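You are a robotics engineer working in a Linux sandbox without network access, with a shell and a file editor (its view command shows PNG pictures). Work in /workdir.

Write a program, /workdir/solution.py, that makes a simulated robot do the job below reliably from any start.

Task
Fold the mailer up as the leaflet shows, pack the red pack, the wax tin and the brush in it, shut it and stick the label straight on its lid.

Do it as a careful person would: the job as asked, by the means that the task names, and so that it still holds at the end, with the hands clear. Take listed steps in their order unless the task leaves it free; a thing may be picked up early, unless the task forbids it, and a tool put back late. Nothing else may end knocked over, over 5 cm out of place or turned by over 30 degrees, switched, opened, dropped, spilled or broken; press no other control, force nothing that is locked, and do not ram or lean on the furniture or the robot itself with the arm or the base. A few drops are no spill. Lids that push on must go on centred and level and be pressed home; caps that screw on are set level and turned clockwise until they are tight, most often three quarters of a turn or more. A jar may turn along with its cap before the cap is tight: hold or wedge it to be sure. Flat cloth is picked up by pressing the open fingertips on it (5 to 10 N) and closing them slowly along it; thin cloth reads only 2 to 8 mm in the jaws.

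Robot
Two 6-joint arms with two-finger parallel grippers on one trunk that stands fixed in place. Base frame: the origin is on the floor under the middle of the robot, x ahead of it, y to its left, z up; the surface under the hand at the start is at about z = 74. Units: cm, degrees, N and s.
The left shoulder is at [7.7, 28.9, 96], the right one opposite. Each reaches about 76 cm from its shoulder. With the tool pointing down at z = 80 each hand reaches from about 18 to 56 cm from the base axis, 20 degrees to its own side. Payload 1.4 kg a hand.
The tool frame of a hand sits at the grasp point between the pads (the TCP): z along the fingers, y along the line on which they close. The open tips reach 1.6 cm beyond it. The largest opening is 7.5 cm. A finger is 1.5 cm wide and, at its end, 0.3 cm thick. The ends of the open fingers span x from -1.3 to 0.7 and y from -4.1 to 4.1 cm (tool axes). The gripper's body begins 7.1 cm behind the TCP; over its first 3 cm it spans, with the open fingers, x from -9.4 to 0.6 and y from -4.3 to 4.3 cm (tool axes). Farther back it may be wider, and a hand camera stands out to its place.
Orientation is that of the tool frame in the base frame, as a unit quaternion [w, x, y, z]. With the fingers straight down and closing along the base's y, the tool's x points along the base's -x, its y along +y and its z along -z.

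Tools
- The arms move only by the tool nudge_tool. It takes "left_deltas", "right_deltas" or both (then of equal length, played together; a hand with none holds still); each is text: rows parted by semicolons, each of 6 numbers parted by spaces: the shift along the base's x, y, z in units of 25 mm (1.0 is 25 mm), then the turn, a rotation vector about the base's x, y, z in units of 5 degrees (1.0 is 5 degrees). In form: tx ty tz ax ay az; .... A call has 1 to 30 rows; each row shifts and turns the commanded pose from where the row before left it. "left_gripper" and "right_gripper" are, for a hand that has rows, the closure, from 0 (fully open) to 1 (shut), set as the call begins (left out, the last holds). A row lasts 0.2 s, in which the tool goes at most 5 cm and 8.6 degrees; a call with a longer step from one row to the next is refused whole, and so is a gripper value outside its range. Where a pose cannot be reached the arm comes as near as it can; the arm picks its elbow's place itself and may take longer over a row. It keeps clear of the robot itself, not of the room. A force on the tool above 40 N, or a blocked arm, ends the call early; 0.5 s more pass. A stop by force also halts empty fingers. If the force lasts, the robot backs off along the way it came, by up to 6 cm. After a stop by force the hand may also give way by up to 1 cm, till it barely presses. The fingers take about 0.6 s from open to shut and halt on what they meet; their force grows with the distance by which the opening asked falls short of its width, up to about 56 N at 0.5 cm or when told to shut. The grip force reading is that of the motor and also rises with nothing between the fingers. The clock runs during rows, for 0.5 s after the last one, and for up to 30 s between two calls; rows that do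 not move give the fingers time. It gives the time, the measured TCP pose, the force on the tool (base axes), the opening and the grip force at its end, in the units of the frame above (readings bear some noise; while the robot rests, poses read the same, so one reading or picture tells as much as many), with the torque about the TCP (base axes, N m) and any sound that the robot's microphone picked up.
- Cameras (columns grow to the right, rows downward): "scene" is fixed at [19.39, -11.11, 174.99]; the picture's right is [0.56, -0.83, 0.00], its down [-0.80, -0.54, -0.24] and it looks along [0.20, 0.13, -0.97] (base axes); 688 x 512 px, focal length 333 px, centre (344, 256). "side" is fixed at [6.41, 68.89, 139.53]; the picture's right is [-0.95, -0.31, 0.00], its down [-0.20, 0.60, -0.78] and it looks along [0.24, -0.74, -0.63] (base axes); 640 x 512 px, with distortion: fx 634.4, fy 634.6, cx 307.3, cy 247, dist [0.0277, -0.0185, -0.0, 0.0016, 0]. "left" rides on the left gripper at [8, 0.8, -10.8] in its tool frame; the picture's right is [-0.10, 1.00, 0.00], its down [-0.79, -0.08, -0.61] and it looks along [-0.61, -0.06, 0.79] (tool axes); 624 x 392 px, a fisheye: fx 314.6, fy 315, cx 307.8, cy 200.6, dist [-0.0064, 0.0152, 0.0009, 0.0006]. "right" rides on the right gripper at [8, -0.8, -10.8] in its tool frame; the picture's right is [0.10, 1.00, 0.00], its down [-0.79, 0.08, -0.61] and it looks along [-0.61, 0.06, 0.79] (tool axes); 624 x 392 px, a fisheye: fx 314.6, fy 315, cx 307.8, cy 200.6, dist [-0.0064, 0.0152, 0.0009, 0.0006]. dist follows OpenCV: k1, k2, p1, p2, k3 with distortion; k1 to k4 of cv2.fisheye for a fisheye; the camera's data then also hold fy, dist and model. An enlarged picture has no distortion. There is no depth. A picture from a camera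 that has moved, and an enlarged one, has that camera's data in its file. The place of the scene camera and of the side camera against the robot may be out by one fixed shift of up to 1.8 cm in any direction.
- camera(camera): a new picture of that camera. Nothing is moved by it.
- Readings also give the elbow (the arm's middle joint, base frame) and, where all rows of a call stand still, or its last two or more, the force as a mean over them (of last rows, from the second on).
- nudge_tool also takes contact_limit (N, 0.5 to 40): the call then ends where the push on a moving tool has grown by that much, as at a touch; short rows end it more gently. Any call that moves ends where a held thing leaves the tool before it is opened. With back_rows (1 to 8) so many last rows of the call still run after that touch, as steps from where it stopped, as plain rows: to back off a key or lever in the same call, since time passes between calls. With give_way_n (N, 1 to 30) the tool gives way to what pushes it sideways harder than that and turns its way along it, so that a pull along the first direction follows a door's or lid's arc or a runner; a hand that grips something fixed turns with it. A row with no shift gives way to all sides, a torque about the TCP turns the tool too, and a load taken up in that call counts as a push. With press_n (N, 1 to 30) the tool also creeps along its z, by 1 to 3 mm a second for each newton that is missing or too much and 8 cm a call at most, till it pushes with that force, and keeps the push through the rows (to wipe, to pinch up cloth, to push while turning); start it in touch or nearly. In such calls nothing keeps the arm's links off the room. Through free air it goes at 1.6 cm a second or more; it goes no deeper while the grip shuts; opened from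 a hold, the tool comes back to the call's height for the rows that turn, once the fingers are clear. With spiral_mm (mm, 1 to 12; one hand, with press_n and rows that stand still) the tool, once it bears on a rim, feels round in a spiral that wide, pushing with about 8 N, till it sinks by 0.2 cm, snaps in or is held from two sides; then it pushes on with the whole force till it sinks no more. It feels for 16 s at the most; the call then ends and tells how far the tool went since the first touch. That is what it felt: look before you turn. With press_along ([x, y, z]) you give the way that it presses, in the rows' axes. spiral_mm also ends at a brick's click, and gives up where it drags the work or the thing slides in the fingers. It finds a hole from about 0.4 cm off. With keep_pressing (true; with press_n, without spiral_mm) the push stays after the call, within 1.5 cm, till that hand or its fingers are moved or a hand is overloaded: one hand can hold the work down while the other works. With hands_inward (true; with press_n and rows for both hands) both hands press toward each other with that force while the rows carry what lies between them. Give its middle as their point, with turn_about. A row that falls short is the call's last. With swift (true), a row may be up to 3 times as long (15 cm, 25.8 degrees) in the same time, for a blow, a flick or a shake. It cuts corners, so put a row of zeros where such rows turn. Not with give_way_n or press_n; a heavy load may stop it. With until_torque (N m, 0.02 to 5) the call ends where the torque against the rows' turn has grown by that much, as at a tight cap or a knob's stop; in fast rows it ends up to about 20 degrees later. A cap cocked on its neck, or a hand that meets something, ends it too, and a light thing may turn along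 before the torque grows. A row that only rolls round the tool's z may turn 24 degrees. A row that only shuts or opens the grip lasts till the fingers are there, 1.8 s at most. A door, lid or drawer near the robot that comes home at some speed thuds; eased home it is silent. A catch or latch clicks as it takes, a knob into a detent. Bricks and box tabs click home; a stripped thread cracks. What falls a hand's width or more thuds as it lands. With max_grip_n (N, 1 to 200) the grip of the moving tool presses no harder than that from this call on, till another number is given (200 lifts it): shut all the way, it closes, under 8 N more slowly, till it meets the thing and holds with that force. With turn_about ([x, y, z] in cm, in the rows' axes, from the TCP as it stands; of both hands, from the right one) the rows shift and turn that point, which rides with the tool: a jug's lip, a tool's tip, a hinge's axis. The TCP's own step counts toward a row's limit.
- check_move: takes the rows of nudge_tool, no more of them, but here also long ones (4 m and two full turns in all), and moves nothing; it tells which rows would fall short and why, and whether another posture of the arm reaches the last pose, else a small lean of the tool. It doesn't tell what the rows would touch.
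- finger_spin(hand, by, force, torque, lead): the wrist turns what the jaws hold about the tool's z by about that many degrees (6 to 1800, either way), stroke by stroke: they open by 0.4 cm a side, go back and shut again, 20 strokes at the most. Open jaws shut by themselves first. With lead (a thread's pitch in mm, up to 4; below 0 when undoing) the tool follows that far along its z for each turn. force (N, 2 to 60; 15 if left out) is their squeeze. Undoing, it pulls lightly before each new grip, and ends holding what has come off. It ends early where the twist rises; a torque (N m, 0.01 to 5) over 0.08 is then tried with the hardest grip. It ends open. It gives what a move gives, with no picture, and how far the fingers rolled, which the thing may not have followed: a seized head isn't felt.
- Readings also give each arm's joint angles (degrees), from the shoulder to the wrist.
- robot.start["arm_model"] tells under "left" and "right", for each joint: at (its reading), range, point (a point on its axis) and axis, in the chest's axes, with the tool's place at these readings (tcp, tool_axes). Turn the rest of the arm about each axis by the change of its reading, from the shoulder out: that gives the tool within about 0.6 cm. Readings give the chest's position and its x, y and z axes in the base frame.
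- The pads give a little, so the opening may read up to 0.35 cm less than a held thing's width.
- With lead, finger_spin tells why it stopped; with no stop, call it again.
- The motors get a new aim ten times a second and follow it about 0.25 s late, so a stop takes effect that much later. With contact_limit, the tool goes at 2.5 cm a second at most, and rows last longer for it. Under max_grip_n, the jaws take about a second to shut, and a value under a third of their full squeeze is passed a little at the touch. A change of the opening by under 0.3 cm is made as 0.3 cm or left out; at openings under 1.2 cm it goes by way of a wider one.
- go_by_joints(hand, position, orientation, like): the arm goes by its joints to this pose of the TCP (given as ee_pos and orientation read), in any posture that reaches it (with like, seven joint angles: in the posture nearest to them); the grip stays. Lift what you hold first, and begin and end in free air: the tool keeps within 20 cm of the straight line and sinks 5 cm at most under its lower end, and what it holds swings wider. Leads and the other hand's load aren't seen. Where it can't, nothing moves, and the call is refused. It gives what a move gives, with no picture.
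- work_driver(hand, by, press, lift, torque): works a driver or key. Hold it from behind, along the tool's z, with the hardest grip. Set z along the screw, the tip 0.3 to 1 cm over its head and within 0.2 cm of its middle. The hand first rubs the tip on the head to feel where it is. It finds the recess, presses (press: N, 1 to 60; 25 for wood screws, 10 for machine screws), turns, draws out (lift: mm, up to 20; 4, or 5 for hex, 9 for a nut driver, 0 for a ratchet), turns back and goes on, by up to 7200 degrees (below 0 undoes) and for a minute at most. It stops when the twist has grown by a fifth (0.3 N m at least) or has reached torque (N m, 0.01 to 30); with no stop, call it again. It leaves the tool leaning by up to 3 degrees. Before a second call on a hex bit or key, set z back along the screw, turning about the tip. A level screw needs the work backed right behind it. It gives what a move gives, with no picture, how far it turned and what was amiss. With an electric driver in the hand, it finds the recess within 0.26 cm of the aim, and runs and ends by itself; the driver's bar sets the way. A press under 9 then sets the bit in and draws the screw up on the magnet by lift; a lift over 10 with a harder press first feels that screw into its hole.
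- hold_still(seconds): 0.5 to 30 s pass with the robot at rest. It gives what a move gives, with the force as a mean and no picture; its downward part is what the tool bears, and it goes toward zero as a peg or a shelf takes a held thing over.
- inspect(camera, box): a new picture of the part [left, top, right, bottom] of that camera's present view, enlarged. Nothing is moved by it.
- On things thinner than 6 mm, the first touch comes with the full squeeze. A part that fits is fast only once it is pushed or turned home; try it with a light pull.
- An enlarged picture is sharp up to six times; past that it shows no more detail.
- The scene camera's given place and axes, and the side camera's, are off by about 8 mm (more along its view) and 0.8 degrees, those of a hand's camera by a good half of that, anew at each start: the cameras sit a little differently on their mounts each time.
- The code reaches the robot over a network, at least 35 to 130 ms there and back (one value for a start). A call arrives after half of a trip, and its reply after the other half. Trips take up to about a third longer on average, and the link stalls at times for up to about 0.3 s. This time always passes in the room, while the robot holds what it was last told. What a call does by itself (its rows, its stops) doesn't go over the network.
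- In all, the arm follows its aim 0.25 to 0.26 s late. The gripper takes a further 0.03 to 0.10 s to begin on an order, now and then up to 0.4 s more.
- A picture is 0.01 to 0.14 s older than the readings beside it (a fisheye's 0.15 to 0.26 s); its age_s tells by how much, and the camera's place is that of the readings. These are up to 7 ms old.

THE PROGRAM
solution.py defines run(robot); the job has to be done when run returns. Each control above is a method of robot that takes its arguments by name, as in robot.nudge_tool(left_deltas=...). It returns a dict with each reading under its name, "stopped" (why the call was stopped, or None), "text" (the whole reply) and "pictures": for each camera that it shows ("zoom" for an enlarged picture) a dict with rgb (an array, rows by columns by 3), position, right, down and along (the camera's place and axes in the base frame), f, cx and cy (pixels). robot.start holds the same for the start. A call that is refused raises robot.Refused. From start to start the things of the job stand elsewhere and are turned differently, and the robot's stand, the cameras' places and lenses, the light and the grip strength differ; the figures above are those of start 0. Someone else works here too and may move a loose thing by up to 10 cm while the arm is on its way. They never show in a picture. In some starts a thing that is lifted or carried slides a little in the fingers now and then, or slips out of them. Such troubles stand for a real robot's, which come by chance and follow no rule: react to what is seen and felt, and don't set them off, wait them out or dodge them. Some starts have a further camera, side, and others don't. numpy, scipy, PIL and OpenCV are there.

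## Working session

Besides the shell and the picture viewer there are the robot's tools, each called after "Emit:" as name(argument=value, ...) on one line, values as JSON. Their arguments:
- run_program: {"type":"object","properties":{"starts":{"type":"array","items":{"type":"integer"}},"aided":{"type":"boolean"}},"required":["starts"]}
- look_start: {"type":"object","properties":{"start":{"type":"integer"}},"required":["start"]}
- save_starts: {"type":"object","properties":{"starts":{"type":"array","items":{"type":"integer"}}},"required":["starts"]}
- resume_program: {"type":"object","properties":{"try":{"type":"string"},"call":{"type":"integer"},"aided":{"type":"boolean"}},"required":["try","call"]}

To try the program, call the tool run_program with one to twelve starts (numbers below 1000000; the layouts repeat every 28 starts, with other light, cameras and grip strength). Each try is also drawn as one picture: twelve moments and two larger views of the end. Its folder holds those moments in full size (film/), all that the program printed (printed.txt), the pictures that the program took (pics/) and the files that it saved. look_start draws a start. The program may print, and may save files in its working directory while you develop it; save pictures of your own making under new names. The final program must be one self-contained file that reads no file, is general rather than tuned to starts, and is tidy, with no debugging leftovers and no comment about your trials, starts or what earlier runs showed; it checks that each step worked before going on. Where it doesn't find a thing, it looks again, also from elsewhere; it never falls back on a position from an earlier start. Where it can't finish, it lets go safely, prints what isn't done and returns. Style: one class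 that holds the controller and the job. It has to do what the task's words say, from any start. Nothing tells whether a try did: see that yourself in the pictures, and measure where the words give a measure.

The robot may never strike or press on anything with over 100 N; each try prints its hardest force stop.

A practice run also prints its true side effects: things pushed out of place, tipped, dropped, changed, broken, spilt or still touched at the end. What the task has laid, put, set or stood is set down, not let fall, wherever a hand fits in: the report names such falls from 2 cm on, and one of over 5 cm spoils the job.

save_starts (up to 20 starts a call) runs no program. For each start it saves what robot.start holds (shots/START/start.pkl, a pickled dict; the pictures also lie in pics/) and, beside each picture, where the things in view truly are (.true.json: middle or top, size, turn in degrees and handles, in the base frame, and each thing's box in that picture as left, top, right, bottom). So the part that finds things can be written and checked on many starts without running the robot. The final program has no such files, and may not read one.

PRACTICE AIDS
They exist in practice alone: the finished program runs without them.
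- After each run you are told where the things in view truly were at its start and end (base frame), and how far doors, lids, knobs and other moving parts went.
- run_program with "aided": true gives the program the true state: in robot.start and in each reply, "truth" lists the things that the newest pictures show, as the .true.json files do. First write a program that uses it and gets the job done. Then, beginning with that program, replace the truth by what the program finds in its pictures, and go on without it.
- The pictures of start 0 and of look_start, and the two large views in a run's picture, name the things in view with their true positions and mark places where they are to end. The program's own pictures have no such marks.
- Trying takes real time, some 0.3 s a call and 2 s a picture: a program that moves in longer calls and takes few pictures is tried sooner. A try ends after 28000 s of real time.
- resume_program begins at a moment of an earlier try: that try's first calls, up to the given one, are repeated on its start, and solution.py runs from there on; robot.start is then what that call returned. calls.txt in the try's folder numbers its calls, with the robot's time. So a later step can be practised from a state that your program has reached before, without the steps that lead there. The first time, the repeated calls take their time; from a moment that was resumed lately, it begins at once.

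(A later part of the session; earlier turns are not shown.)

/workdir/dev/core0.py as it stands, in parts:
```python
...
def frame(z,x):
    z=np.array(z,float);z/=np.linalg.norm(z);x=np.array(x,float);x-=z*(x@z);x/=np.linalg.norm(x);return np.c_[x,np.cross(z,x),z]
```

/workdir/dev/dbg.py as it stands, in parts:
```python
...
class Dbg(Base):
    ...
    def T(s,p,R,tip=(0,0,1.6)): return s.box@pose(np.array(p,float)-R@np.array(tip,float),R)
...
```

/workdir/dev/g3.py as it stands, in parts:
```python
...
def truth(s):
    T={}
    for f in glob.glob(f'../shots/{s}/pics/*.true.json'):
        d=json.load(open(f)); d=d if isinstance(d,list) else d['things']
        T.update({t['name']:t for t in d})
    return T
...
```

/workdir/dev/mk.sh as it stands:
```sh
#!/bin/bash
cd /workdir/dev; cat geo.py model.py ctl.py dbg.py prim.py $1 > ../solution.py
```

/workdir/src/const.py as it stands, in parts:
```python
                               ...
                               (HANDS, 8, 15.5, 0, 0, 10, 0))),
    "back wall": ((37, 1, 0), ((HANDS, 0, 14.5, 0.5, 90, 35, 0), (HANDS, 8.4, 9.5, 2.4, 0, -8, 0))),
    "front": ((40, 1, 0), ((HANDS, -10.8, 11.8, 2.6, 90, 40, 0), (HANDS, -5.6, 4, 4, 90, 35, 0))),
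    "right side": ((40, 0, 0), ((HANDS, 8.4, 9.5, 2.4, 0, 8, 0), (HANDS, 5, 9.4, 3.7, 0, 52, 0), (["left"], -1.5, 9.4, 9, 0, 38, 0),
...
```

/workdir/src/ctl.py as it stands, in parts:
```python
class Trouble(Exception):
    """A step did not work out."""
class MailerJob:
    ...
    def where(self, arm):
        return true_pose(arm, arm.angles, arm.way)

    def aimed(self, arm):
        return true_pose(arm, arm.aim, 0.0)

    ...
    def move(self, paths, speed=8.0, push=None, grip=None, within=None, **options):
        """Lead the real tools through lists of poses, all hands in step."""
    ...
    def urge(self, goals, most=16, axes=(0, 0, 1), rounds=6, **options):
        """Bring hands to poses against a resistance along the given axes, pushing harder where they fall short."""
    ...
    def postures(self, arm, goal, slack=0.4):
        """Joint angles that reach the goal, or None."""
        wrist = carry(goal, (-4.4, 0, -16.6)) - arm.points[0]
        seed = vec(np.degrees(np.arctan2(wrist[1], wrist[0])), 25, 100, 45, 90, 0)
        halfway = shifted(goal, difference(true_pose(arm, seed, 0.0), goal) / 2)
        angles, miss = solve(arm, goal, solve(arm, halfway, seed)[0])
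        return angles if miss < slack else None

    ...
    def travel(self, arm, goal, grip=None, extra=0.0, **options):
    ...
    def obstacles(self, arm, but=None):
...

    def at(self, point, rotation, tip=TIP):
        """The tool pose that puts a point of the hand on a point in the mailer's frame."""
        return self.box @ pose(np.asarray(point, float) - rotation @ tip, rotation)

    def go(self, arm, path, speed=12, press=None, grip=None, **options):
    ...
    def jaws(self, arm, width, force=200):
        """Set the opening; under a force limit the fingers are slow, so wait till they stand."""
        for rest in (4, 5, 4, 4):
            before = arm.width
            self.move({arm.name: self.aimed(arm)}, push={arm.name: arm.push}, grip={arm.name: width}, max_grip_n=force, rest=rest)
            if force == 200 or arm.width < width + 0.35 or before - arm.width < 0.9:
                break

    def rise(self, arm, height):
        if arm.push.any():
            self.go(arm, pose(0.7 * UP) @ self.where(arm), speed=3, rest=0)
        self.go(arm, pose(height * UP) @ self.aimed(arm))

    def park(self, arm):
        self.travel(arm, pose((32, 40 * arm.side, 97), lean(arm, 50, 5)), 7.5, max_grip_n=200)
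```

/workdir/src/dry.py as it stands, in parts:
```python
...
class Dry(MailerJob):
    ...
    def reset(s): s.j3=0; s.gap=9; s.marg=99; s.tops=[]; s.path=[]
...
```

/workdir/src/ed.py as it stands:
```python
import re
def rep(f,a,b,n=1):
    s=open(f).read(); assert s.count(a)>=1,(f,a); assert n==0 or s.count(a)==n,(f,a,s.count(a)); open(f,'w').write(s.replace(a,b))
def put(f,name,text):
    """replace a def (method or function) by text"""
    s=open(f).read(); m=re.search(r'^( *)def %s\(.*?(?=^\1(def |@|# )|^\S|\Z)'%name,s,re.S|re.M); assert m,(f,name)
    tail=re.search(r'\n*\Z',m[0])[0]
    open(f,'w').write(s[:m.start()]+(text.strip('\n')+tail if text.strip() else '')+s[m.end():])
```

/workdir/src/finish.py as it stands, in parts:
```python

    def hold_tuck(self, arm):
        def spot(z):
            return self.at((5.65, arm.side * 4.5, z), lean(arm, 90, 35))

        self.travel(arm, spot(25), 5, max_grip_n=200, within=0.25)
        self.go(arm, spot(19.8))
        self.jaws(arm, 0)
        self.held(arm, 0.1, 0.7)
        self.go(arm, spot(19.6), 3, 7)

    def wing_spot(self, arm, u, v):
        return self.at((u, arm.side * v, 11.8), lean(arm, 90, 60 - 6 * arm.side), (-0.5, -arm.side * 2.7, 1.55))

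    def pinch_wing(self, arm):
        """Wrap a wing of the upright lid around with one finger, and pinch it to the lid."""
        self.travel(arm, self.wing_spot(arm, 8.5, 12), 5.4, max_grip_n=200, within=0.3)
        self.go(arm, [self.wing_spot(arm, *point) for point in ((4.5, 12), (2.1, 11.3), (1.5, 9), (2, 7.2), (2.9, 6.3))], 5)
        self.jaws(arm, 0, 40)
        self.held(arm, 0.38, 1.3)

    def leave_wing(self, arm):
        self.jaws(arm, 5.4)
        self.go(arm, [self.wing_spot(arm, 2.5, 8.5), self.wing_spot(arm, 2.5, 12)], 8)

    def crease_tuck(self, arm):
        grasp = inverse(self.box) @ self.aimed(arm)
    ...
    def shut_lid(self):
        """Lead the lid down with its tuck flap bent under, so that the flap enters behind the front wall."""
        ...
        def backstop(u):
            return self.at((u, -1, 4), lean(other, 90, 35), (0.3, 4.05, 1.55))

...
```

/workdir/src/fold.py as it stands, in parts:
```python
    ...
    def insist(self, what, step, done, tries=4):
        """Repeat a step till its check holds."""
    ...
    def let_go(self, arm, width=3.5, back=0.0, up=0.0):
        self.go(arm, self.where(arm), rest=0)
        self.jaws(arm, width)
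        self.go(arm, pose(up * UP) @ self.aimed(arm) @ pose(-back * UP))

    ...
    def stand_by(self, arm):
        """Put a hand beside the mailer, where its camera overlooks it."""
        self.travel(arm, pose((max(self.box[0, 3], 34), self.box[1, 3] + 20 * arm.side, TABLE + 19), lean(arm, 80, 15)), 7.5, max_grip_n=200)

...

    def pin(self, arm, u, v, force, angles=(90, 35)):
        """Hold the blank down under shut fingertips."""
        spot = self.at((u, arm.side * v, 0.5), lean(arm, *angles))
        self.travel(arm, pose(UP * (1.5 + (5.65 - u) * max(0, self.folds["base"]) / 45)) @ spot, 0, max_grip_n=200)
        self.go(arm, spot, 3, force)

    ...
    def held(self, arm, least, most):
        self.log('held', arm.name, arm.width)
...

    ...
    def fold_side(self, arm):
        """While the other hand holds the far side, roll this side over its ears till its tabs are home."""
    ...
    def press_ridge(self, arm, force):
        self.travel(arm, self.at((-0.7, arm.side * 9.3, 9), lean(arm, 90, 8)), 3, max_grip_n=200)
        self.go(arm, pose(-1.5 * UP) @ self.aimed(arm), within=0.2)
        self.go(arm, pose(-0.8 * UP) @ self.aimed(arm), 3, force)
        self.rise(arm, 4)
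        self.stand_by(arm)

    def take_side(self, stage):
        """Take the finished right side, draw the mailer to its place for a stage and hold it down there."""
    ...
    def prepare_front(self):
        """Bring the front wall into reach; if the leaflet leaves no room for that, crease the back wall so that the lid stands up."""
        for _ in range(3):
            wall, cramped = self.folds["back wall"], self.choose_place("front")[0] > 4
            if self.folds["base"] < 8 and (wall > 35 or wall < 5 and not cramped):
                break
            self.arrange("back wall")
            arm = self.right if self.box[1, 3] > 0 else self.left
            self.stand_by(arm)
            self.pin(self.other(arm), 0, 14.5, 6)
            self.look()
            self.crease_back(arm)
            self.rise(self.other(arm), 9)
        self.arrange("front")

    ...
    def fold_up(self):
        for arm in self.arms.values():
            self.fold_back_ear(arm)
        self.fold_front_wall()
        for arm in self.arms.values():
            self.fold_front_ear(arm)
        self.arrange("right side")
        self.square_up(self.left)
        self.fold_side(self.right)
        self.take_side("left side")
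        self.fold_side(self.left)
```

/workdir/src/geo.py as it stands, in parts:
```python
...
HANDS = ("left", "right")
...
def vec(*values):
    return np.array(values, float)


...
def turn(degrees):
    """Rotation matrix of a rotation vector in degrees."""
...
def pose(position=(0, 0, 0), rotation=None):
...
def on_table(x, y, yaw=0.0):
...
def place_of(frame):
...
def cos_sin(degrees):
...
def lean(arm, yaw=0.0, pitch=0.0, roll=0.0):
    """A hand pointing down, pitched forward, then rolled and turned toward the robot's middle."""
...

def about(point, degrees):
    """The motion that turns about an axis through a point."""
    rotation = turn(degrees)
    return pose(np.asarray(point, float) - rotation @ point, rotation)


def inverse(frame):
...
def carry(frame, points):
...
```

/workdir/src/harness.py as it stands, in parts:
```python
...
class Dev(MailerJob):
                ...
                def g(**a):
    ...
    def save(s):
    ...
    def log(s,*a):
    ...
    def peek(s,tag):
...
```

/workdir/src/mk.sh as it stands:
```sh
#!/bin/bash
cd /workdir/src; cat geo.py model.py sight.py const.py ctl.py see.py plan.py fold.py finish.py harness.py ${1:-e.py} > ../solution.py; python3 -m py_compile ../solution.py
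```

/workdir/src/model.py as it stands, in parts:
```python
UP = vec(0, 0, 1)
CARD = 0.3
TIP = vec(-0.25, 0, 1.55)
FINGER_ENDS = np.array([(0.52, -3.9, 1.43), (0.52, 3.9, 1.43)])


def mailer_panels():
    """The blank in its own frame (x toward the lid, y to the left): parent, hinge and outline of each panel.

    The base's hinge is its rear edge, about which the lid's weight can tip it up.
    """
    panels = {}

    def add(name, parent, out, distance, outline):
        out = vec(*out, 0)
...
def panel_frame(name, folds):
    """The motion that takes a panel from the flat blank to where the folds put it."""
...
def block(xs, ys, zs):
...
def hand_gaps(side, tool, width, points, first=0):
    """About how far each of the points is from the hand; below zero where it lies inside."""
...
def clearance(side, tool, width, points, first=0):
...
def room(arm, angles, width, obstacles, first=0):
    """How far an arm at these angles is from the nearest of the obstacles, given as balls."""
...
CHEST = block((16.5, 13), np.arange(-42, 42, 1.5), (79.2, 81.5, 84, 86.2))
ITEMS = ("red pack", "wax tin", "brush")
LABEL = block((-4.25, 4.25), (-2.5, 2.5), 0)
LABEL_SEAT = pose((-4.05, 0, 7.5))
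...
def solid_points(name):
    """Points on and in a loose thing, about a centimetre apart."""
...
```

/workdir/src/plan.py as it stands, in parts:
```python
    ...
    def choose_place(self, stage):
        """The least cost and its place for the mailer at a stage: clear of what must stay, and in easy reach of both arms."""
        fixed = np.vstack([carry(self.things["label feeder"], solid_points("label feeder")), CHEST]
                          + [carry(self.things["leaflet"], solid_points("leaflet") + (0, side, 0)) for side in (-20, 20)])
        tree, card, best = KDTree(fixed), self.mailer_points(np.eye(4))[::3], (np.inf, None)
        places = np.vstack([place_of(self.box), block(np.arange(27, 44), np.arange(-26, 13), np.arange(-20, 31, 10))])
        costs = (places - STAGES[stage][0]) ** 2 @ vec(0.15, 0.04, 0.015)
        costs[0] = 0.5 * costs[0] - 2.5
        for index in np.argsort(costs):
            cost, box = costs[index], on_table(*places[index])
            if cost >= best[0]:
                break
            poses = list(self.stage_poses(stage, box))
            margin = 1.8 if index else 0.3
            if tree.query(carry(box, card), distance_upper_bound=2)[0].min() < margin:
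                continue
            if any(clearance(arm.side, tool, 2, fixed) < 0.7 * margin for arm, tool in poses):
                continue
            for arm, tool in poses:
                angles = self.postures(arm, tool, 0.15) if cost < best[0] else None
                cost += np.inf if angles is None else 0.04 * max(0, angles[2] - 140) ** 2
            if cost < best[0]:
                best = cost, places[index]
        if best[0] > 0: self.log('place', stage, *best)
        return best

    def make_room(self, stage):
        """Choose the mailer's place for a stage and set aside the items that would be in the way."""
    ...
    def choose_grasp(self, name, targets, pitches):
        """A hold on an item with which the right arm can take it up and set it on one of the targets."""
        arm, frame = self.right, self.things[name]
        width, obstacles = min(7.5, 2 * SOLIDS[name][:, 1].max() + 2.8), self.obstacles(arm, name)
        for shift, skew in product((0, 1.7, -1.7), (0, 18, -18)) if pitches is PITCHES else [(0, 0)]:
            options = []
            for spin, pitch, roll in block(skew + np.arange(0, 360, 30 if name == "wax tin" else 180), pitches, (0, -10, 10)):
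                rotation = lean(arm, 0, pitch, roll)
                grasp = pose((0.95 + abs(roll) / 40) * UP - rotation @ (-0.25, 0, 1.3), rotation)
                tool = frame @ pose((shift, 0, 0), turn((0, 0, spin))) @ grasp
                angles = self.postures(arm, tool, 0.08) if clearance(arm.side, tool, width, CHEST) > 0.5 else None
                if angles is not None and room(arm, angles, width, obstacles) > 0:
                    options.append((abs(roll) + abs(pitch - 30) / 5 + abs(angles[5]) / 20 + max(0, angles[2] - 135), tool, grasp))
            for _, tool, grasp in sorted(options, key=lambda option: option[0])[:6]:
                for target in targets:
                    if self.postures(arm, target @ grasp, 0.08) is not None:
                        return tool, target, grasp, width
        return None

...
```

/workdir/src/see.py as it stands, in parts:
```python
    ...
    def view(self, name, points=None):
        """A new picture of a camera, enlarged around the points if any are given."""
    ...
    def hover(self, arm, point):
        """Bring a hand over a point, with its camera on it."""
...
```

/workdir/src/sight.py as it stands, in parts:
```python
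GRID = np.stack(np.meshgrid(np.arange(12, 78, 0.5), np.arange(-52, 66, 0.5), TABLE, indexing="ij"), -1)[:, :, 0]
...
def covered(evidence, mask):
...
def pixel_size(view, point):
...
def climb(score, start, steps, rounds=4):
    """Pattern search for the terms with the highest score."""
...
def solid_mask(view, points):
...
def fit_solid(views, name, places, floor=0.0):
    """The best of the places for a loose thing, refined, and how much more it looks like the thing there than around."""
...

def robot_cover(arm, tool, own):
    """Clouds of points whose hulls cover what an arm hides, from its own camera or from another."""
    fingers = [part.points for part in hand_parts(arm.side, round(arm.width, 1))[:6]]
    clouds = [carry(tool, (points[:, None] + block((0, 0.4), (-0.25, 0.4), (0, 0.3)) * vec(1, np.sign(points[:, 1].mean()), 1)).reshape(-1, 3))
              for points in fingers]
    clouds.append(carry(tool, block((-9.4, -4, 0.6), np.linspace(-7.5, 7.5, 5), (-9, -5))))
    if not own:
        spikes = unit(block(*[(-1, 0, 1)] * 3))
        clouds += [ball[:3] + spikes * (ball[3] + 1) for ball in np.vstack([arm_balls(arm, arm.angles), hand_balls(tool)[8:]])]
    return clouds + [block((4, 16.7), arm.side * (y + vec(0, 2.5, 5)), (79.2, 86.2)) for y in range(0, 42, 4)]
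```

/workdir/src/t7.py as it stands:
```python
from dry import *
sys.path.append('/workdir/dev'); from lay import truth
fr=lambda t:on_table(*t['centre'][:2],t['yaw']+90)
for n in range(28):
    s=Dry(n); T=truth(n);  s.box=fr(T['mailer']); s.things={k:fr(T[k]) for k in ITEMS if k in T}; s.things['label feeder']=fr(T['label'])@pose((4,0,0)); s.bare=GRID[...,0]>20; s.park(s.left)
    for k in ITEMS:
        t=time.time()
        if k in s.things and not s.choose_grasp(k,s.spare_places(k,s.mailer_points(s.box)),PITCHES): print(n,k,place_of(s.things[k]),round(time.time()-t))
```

```bash
cd /workdir/src; python3 - <<'E'
from ed import *
put('finish.py','hold_tuck','''
    # Shutting and labelling

    def hold_tuck(self, arm):
        """Take the tuck flap, and hold the lid upright and the mailer down."""
        def spot(u, z):
            return self.at((u, arm.side * 4.5, z), lean(arm, 90, 35))

        u = carry(panel_frame("tuck flap", self.folds), (26.5, 0, 0))[0]
        self.travel(arm, spot(u, 25), 5, max_grip_n=200, within=0.25)
        self.go(arm, spot(u, 19.8))
        self.go(arm, spot(5.65, 19.8), grip=2)
        self.jaws(arm, 0)
        self.held(arm, 0.1, 0.7)
        self.go(arm, spot(5.65, 19.6), 3, 7)
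        self.folds.update({"lid": 0, "tuck flap": 0})
''')
rep('finish.py','''        self.held(arm, 0.38, 1.3)
''','''        self.held(arm, 0.38, 1.3)
        self.folds[arm.name + " lid wing"] = 170
''')
rep('finish.py','''self.wing_spot(arm, 2.5, 12)], 8)
''','''self.wing_spot(arm, 2.5, 12)], 8)
        self.folds[arm.name + " lid wing"] = 92
''')
open('finish.py','a').write('''        self.go(other, backstop(9), 4)
        self.rise(other, 10)
        self.stand_by(other)
        self.stand_by(arm)
        self.look("lid")

    def press_lid(self):
        arm = self.left
        self.travel(arm, self.at((-3.5, 0, 8.5 + 10 * cos_sin(self.folds["lid"])[0]), lean(arm, 30, 20)), 0, max_grip_n=200)
        for force in (4, 14):
            self.go(arm, self.at((-3.5, 0, 6.6), lean(arm, 30, 20)), 4, force)
        self.rise(arm, 4)
        self.stand_by(arm)
        self.folds.update({"lid": 90, "tuck flap": 88})
        self.look("lid")

    def shut(self):
        def left_wing():
            self.hold_tuck(self.right)
            self.pinch_wing(self.left)
            self.leave_wing(self.left)
            self.let_go(self.right, 4, up=6)
            self.overlook("lid", "tuck flap", "left lid wing")

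        def right_wing():
            self.hold_tuck(self.left)
            self.pinch_wing(self.right)
            self.go(self.right, self.aimed(self.right), press=4)

        self.overlook("lid", "tuck flap")
        self.insist("the lid's left wing is not folded", left_wing, lambda: self.folds["left lid wing"] > 80)
        self.insist("the lid's right wing is not folded", right_wing, lambda: self.folds["right lid wing"] > 80)
        self.crease_tuck(self.left)
        self.look("tuck flap")
        self.shut_lid()
        self.insist("the lid is not shut", self.press_lid, lambda: self.folds["lid"] > 87)

    def reaches(self, arm, tool, width):
        angles = self.postures(arm, tool, 0.05) if clearance(arm.side, tool, width, CHEST) > 0.7 else None
        return angles is not None and angles[2] < 149

    def plan_label(self):
        """The handiest way to take the label and lay it on the lid: the hand, its two orientations and the mailer's place."""
        seat, feeder = self.things["label feeder"] @ LABEL_SEAT, carry(self.things["label feeder"], solid_points("label feeder"))
        places, lid = [place_of(self.box)] + [vec(42, -5, yaw) for yaw in (0, -14, -24, -34, -44)], block(range(-6, 7), range(-10, 11), LID)

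        @lru_cache(None)
        def takes(name, *angles):
            arm, tools = self.arms[name], [seat @ tip_at((u, 0, z), label_hold(*angles)) for u, z in ((-3.5, -0.8), (-3.8, 2), (-1, 5))]
            return clearance(arm.side, tools[0], 3, feeder, 2) > 0.3 and all(map(partial(self.reaches, arm), tools, (3, 3, 0)))

        @lru_cache(None)
        def lays(name, index, *angles):
            arm, tools = self.arms[name], [tip_at((u, 0, LID + z), label_hold(*angles)) for u, z in ((-2.2, 0.9), (-6, 2.5), (-0.8, 7))]
            boxes = [on_table(*places[index] + (0, 0, yaw)) for yaw in ((5, -5) if index else (0,))]
            return (clearance(arm.side, tools[0], 1.4, lid, 2) > 0.3
                    and all(self.reaches(arm, box @ tool, 1.4) for box in boxes for tool in tools))

        options = product((("left", 1), ("left", -1), ("right", -1)), range(-60, 61, 15), (40, 50, 60, 68, 75, 82), (40, 54, 68), range(len(places)))
        costs = {(name, flip, skew, take, lay, index): (skew / 20 + self.arms[name].side / 2) ** 2 + ((take - 45) / 14) ** 2 + lay / 14 + 2 * np.sqrt(index)
                 for (name, flip), skew, take, lay, index in options}
        for name, flip, skew, take, lay, index in sorted(costs, key=costs.get):
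            if takes(name, take, skew, flip) and lays(name, index, lay, skew, flip):
                self.log('label plan', name, flip, skew, take, lay, places[index])
                return self.arms[name], label_hold(take, skew, flip), label_hold(lay, skew, flip), places[index]
        raise Trouble("the label cannot be reached")

    def take_label(self, arm, rotation):
        """Get one finger under the label's free end, pinch it and peel it off."""
        def spots(*points):
            return [self.things["label feeder"] @ LABEL_SEAT @ tip_at((u, 0, z), rotation) for u, z in points]

        self.travel(arm, *spots((-3.8, 2.5)), 4, max_grip_n=200, within=0.2)
        self.go(arm, spots((-3.5, -0.8)), 4, within=0.2)
        self.peek('under')
        self.go(arm, spots((-3.1, 0)), 1, grip=0, max_grip_n=30, rest=5)
        self.jaws(arm, 0)
        self.peek('pinched')
        self.go(arm, spots((-2.6, 2), (-1, 5)), 3, rest=0)
        with suppress(Trouble):
            self.go(arm, spots((0, 7.5)), 3, rest=0)
            self.go(arm, spots((1, 10)), 3)
        self.peek('peeled')

    def dab_spot(self, arm, u, v, height):
        return self.at((u, v, LID + height), turn((0, 15, 0)) @ lean(arm, 80, 30), (0.3, 0, 1.55))

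    def lay_label(self, arm, rotation):
        """Lay the label on the lid, far end first; the other hand holds that end down while this one lets go."""
        other, mend = self.other(arm), np.eye(4)

        def spots(*points):
            return [self.box @ mend @ tip_at((u, 0, LID + z), rotation) for u, z in points]

        self.travel(arm, *spots((-0.8, 10)), extra=2, within=0.2)
        self.go(arm, spots((-0.8, 5.7), (-1.2, 3.7), (-1.8, 2.2), (-2.4, 0.8)), 3, within=0.2)
        self.travel(other, self.dab_spot(other, 3.4, 3 * other.side, 4), 0, max_grip_n=200)
        self.look()
        for _ in range(3):
            place = find_label([self.view(other.name)], self.box @ pose((0, 0, LID + 0.6), turn((0, 8, 0))))
            self.log('label', place)
            if place is None:
                raise Trouble("the label did not come off the feeder")
            if abs(place[0]) < 0.5 and abs(place[1]) < 1 and abs(place[2]) < 2:
                break
            mend = inverse(pose((*place[:2], 0), turn((0, 0, place[2])))) @ mend
            self.go(arm, spots((-2.4, 0.8)), 3, within=0.2)
        self.go(other, self.dab_spot(other, 3.4, place[1], 2), within=0.2)
        self.go(other, self.dab_spot(other, 3.4, place[1], 0), 3, 6)
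        self.jaws(arm, 1.4)
        self.go(arm, spots((-3.6, 1.4), (-5, 1.8), (-6, 2.5)), 2)
        with suppress(Trouble):
            self.go(arm, spots((-7.5, 3.2)), 2)
        self.peek('left it')
        self.stand_by(arm)
        for u in (2, 0.6, -0.8, -2.2, -3.5):
            self.rise(other, 1)
            self.go(other, self.dab_spot(other, u, place[1], 1.2), rest=0)
            self.go(other, self.dab_spot(other, u, place[1], 0), 3, 6)
        self.rise(other, 5)

    def label(self):
        self.hover(self.left, (self.things["label feeder"] @ LABEL_SEAT)[:3, 3])
        self.things["label feeder"] = fit_solid([self.view("left")], "label feeder", [place_of(self.things["label feeder"])])[0]
        for _ in range(4):
            arm, take, lay, place = self.plan_label()
            if np.allclose(place, place_of(self.box)):
                break
            self.slide(place)
        self.stand_by(self.right)
        if arm is self.right:
            self.travel(self.left, pose((16, 62, 102), lean(self.left, -60, 5)))
        self.take_label(arm, take)
        self.lay_label(arm, lay)
        self.overlook()
        place = find_label([self.view(name) for name in HANDS], self.box @ pose(LID * UP))
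        self.log('label', place)
        if place is None or abs(place[2]) > 6:
            raise Trouble("the label is not straight on the lid")
''')
rep('geo.py','''def about(''','''def label_hold(dip, skew, flip):
    """A hand on the faces of a label's end: dipped, skewed within the label's plane, and with its camera to one side."""
    return turn((0, dip, 0)) @ turn((0, 0, skew)) @ turn((90 * flip, 0, 0)) @ turn((0, 90, 0))


def about(''')
rep('model.py','''def mailer_panels():''','''def tip_at(point, rotation, tip=TIP):
    """The tool pose that puts a point of the hand on the given point."""
    return pose(np.asarray(point, float) - rotation @ tip, rotation)


def mailer_panels():''')
rep('model.py','CARD = 0.3\n','CARD = 0.3\nLID = 6.45\n')
put('ctl.py','at','''
    def at(self, point, rotation, tip=TIP):
        return self.box @ tip_at(point, rotation, tip)
''')
rep('sight.py','''def robot_cover(''','''def find_label(views, frame):
    """How far the label on the lid is shifted and turned from the given frame, or None."""
    def score(place):
        points = carry(frame @ pose((*place[:2], 0), turn((0, 0, place[2]))), LABEL)
        return -np.mean([covered(view.card, solid_mask(view, points)) * pixel_size(view, frame[:3, 3]) ** 2 for view in views])

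    place, best = climb(score, np.zeros(3), (0.6, 0.6, 6), 5)
    return place if best > 4 and np.abs(place[:2]).max() < 3.5 else None


def robot_cover(''')
put('fold.py','slide','''
    def overlook(self, *names):
        for arm in self.arms.values():
            self.stand_by(arm)
        self.look(*names)

    def slide(self, place):
        """Slide the blank, or the shut mailer, to a place under the fingertips of both hands."""
        flat, angles = [(0.5, 14.5, 0.4)], (60, 22, 8)
        if self.folds["lid"] > 60:
            flat, angles = [(0, 8.5, LID + 0.1)], (20, 18, 8)
        elif max(self.folds.values()) < 20:
            flat += [(9, 12.5, 0.4), (18, 12, 0.4)]
        points = {name: min((vec(u, arm.side * v, z) for u, v, z in flat), key=lambda point: abs(carry(self.box, point)[0] - 34))
                  for name, arm in self.arms.items()}

        def spots(height=0):
            return {name: self.at(points[name] + height * UP, lean(arm, *angles), (0.3, 0, 1.55)) for name, arm in self.arms.items()}

        for name, goal in spots(2.5 + self.folds["base"] / 9).items():
            self.travel(self.arms[name], goal, 0, max_grip_n=200)
        self.move(spots(), 3, dict.fromkeys(HANDS, -5 * UP))
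        start = place_of(self.box)
        for stage in np.linspace(start, place, int(np.abs(place - start) @ vec(0.2, 0.2, 0.05)) + 2)[1:]:
            self.box = on_table(*stage)
            self.urge(spots(), 8, (1, 1, 0), 2)
        self.urge(spots(), 8, (1, 1, 0), 3)
        self.log('slid', *[(spots()[n] - self.where(a))[:2, 3] for n, a in self.arms.items()])
        self.move({name: pose(0.6 * UP) @ self.where(arm) for name, arm in self.arms.items()}, 3, rest=0)
        self.move(spots(9))
        self.look()
''')
rep('fold.py','''        self.fold_side(self.left)
''','''        self.fold_side(self.left)
        if not np.allclose(self.make_room("lid"), place_of(self.box)):
            self.take_side("lid")
            self.let_go(self.right, 3.5, 3, 5)
            self.overlook()
''')
E
cat > e.py <<'E'
def go(robot):
    s=Dev(robot); t=time.time()
    for f in (s.calibrate,s.survey,s.fold_up,s.pack,s.shut,s.label): f(); s.log('DONE',f.__name__); s.save()
    print(s.n,time.time()-t)
E
./mk.sh; cat > t6.py <<'E'
from dry import *
import dry
sys.path.append('/workdir/dev'); from lay import truth
fr=lambda t:on_table(*t['centre'][:2],t['yaw']+90)
print(np.allclose(label_hold(40,-15,-1),turn((0,40,0))@turn((0,0,-15))@turn((-90,0,0))@turn((0,-90,0))@np.diag([-1.,1,-1])))
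def mk(n,fast):
    s=Dry(n,fast); T=truth(n);  s.box=fr(T['mailer']); s.things={k:fr(T[k]) for k in ITEMS if k in T}; s.things['label feeder']=fr(T['label'])@pose((4,0,0)); s.things['leaflet']=on_table(61,0,15); s.bare=GRID[...,0]>20; return s
if sys.argv[1]=='l':
  for n in range(28):
    s=mk(n,True); s.box=on_table(39,-3,0); s.log=lambda *a:print(n,a[1][0],*a[2:6],a[6][2],end=' | ')
    try: s.plan_label()
    except Trouble: print(n,'NONE',end=' | ')
else:
  s=mk(int(sys.argv[1]),False)
  s.view=lambda *a:None; s.scan=lambda a:[]; dry.find_thing=lambda v,n,a:s.things[n]; dry.find_label=lambda *a:np.zeros(3); dry.fit_solid=lambda v,n,p:(s.things[n],1)
  def look(*N):
    for n in N:
        if 'ear' in n or n=='front wall': s.folds[n]=min(s.folds[n]+40,90)
    if s.folds['back wall']<70: s.folds['back wall']=min(s.folds['back wall'],max(s.tops+[0])*.43 if s.tops and not N else 99)
    print(*N,place_of(s.box).round(),round(s.j3),round(s.gap,1),*np.round(s.tops),end=' | '); s.reset()
  s.look=look; s.park(s.left); s.park(s.right)
  for f in (s.fold_up,s.pack,s.shut,s.label): f(); print(f.__name__,time.process_time())
E
python3 t6.py l; python3 t6.py 8 2>&1 | tail -12 | cut -c1-1500
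```

```text
True
0 r -1 30 40 54 0.0 | 1 r -1 15 40 40 0.0 | 2 l 1 0 60 40 0.0 | 3 l 1 0 50 40 0.0 | 4 l -1 -15 40 40 -24.0 | 5 l -1 -15 40 40 -24.0 | 6 l 1 -15 40 40 0.0 | 7 l 1 -15 60 40 0.0 | 8 r -1 30 50 54 0.0 | 9 NONE | 10 l -1 -15 40 40 -24.0 | 11 l 1 -15 68 40 0.0 | 12 l 1 -15 40 40 0.0 | 13 l 1 -15 40 40 0.0 | 14 l 1 -30 68 40 0.0 | 15 l 1 -15 60 40 0.0 | 16 l 1 0 50 40 0.0 | 17 l 1 0 50 40 0.0 | 18 r -1 15 40 40 0.0 | 19 l -1 -15 40 40 -24.0 | 20 l 1 -15 50 40 0.0 | 21 l 1 -15 40 40 0.0 | 22 l 1 0 68 40 0.0 | 23 r -1 45 60 68 0.0 | 24 l 1 -15 50 40 0.0 | 25 l -1 -15 40 40 -24.0 | 26 l 1 0 40 40 0.0 | 27 r -1 15 40 40 0.0 |     for f in (s.fold_up,s.pack,s.shut,s.label): f(); print(f.__name__,time.process_time())
                                                ~^^
  File "<string>", line 1589, in fold_up
  File "<string>", line 1530, in fold_side
  File "<string>", line 1544, in press_ridge
  File "<string>", line 1221, in stand_by
  File "/workdir/src/dry.py", line 19, in travel
    if not s.fast: return MailerJob.travel(s,a,goal,grip,*x,**k)
                          ~~~~~~~~~~~~~~~~^^^^^^^^^^^^^^^^^^^^^^
  File "<string>", line 883, in travel
  File "<string>", line 879, in route
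dry.Trouble: no clear way for the right arm to [ 40. -28.  93.]
```

```bash
cd /workdir/src; cat >> t6.py <<'E'
E
python3 - <<'E'
from ed import *
rep('t6.py',"  for f in (s.fold_up,s.pack,s.shut,s.label): f(); print(f.__name__,time.process_time())","""  try:
    for f in (s.fold_up,s.pack,s.shut,s.label): f(); print(f.__name__,time.process_time())
  except Trouble as e:
    print('\\n',e,[f.name for f in traceback.extract_tb(e.__traceback__)])
    for a in s.arms.values():
        ob=s.obstacles(a); T=s.aimed(a); g=hand_gaps(a.side,T,7.5,ob[:,:3])-ob[:,3]; print(a.aim.round(),T[:3,3],room(a,a.aim,7.5,ob),g.min(),ob[g.argmin()])""")
E
python3 t6.py 8 2>&1 | tail -5 | cut -c1-2500
```

```text
True
left back ear [31. -2.  5.] 111 8.1 | left back ear [31. -2.  5.] 142 4.0 | left back ear [31. -2.  5.] 140 4.0 | right back ear [31. -2.  5.] 119 6.9 | right back ear [31. -2.  5.] 132 3.7 | right back ear [31. -2.  5.] 131 3.7 | [31. -9.  0.] 138 4.2 | [31. -9.  0.] 140 7.1 | [31. -9.  0.] 118 2.0 52.0 | [31. -9.  0.] 140 8.8 | [31. -9.  0.] 114 2.1 68.0 | [31. -9.  0.] 140 8.8 | [31. -9.  0.] 108 2.8 70.0 | [40. -8. 10.] 140 5.9 | front wall [40. -8. 10.] 109 2.8 | [40. -8. 10.] 103 6.9 | [40. -8. 10.] 119 4.6 91.0 | front wall [40. -8. 10.] 111 5.1 44 | front wall [40. -8. 10.] 111 7.3 | front wall [40. -8. 10.] 144 2.1 | front wall [40. -8. 10.] 132 5.7 | [40. -8. 10.] 129 9 | [40. -8. 10.] 141 6.7 | front wall [40. -8. 10.] 147 2.2 | right outer wall [40. -8. 10.] 131 3.0 | 
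 no clear way for the right arm to [ 40. -28.  93.] ['<module>', 'fold_up', 'fold_side', 'press_ridge', 'stand_by', 'travel', 'travel', 'route']
[ 50.  37. 109.  13. 122.  54.] [37.82  1.16 77.27] 0.6260028722663179 0.6260028722663179 [33.9   0.47 80.15  0.15]
[ 22.  26.  97.  56.  82. -77.] [ 41.01 -17.74  86.9 ] -1.045916438342084 -1.045916438342084 [ 45.74 -12.06  94.24   0.15]
```

```bash
cd /workdir/src; python3 - <<'E'
from ed import *
rep('fold.py','angles=(90, 35)','angles=(90, 20)')
rep('const.py','(HANDS, 0, 14.5, 0.5, 90, 35, 0)','(HANDS, 0, 14.5, 0.5, 80, 20, 0)')
rep('fold.py','self.pin(self.other(arm), 0, 14.5, 6)','self.pin(self.other(arm), 0, 14.5, 6, (80, 20))')
rep('const.py','(HANDS, -5.6, 4, 4, 90, 35, 0))),','(HANDS, -5.6, 4, 4, 90, 35, 0), (HANDS, 3.2, 14.5, 1.5, 90, 20, 0))),')
rep('plan.py','costs[0] = 0.5 * costs[0] - 2.5','costs[0] -= 3')
rep('fold.py','lean(arm, 80, 15)), 7.5, max_grip_n=200)','lean(arm, 80, 15)))')
rep('fold.py','self.at((-0.7, arm.side * 9.3, 9), lean(arm, 90, 8)), 3,','self.at((-1.4, arm.side * 9.3, 9), lean(arm, 90, 8)), 2.5,')
E
./mk.sh; python3 t6.py 8 2>&1 | tail -8 | sed 's/\. / /g; s/\.0//g; s/  */ /g; s/ear//g' | cut -c1-1500
```

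```text
True
left back  [31 -2 5.] 111 8.1 | left back  [31 -2 5.] 142 4 | left back  [31 -2 5.] 140 4 | right back  [31 -2 5.] 119 6.9 | right back  [31 -2 5.] 132 3.7 | right back  [31 -2 5.] 131 3.7 | [31 -2 5.] 134 6.2 | [31 -2 5.] 127 2.1 54 | [36 -6 0.] 136 4.2 | [36 -6 0.] 129 9 | [36 -6 0.] 133 3.6 87 | [41 -7 0.] 129 9 | front wall [41 -7 0.] 113 4.7 | front wall [41 -7 0.] 109 8 38 | front wall [41 -7 0.] 110 9 | front wall [41 -7 0.] 141 6.1 | front wall [41 -7 0.] 143 6.6 | [41 -7 0.] 121 9 | [41 -7 0.] 140 6.6 | front wall [41 -7 0.] 145 4 | right outer wall [41 -7 0.] 134 5.3 | right outer wall [41 -7 0.] 120 9 | right outer wall [41 -7 0.] 120 9 | right outer wall [41 -7 0.] 112 4.8 | [ 39 -14 0.] 140 4.5 | left outer wall [ 39 -14 0.] 142 4.2 | left outer wall [ 39 -14 0.] 107 9 | left outer wall [ 39 -14 0.] 107 9 | left outer wall [ 39 -14 0.] 140 4.5 | [38 -4 0.] 140 4 | [38 -4 0.] 132 4 | fold_up 26.184976481
back wall lid tuck flap [38 -4 0.] 102 9 | back wall lid tuck flap [38 -4 0.] 105 3.7 | back wall lid tuck flap [38 -4 0.] 145 1.2 | pack 29.815698183
lid tuck flap [38 -4 0.] 127 3.7 | lid tuck flap left lid wing [38 -4 0.] 109 9 | tuck flap [38 -4 0.] 144 9 65 | lid [38 -4 0.] 123 7.6 | lid [38 -4 0.] 97 4.6 | shut 3434379847
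[38 -4 0.] 145 1.5 | [38 -4 0.] 153 5.1 | label 35.690270713
```

```bash
cd /workdir/src; python3 - <<'E'
from ed import *
rep('plan.py','room(arm, angles, width, obstacles) > 0:','room(arm, angles, width, obstacles[obstacles[:, 0] > 16]) > 0:')
rep('plan.py','''                angles = self.postures(arm, tool, 0.08) if clearance(arm.side, tool, width, CHEST) > 0.5 else None
''','''                gap = clearance(arm.side, tool, width, CHEST)
                angles = self.postures(arm, tool, 0.08) if gap > 0.8 else None
''')
rep('plan.py','''                    options.append((abs(roll) + abs(pitch - 30) / 5 + abs(angles[5]) / 20 + max(0, angles[2] - 135), tool, grasp))''','''                    options.append((abs(roll) + abs(pitch - 30) / 5 + abs(angles[5]) / 20 + max(0, angles[2] - 135) + 15 / gap, tool, grasp))''')
rep('plan.py','(0, -10, 10)','(0, -12, 12)')
E
./mk.sh; python3 t7.py
```

```text
(no output)
```

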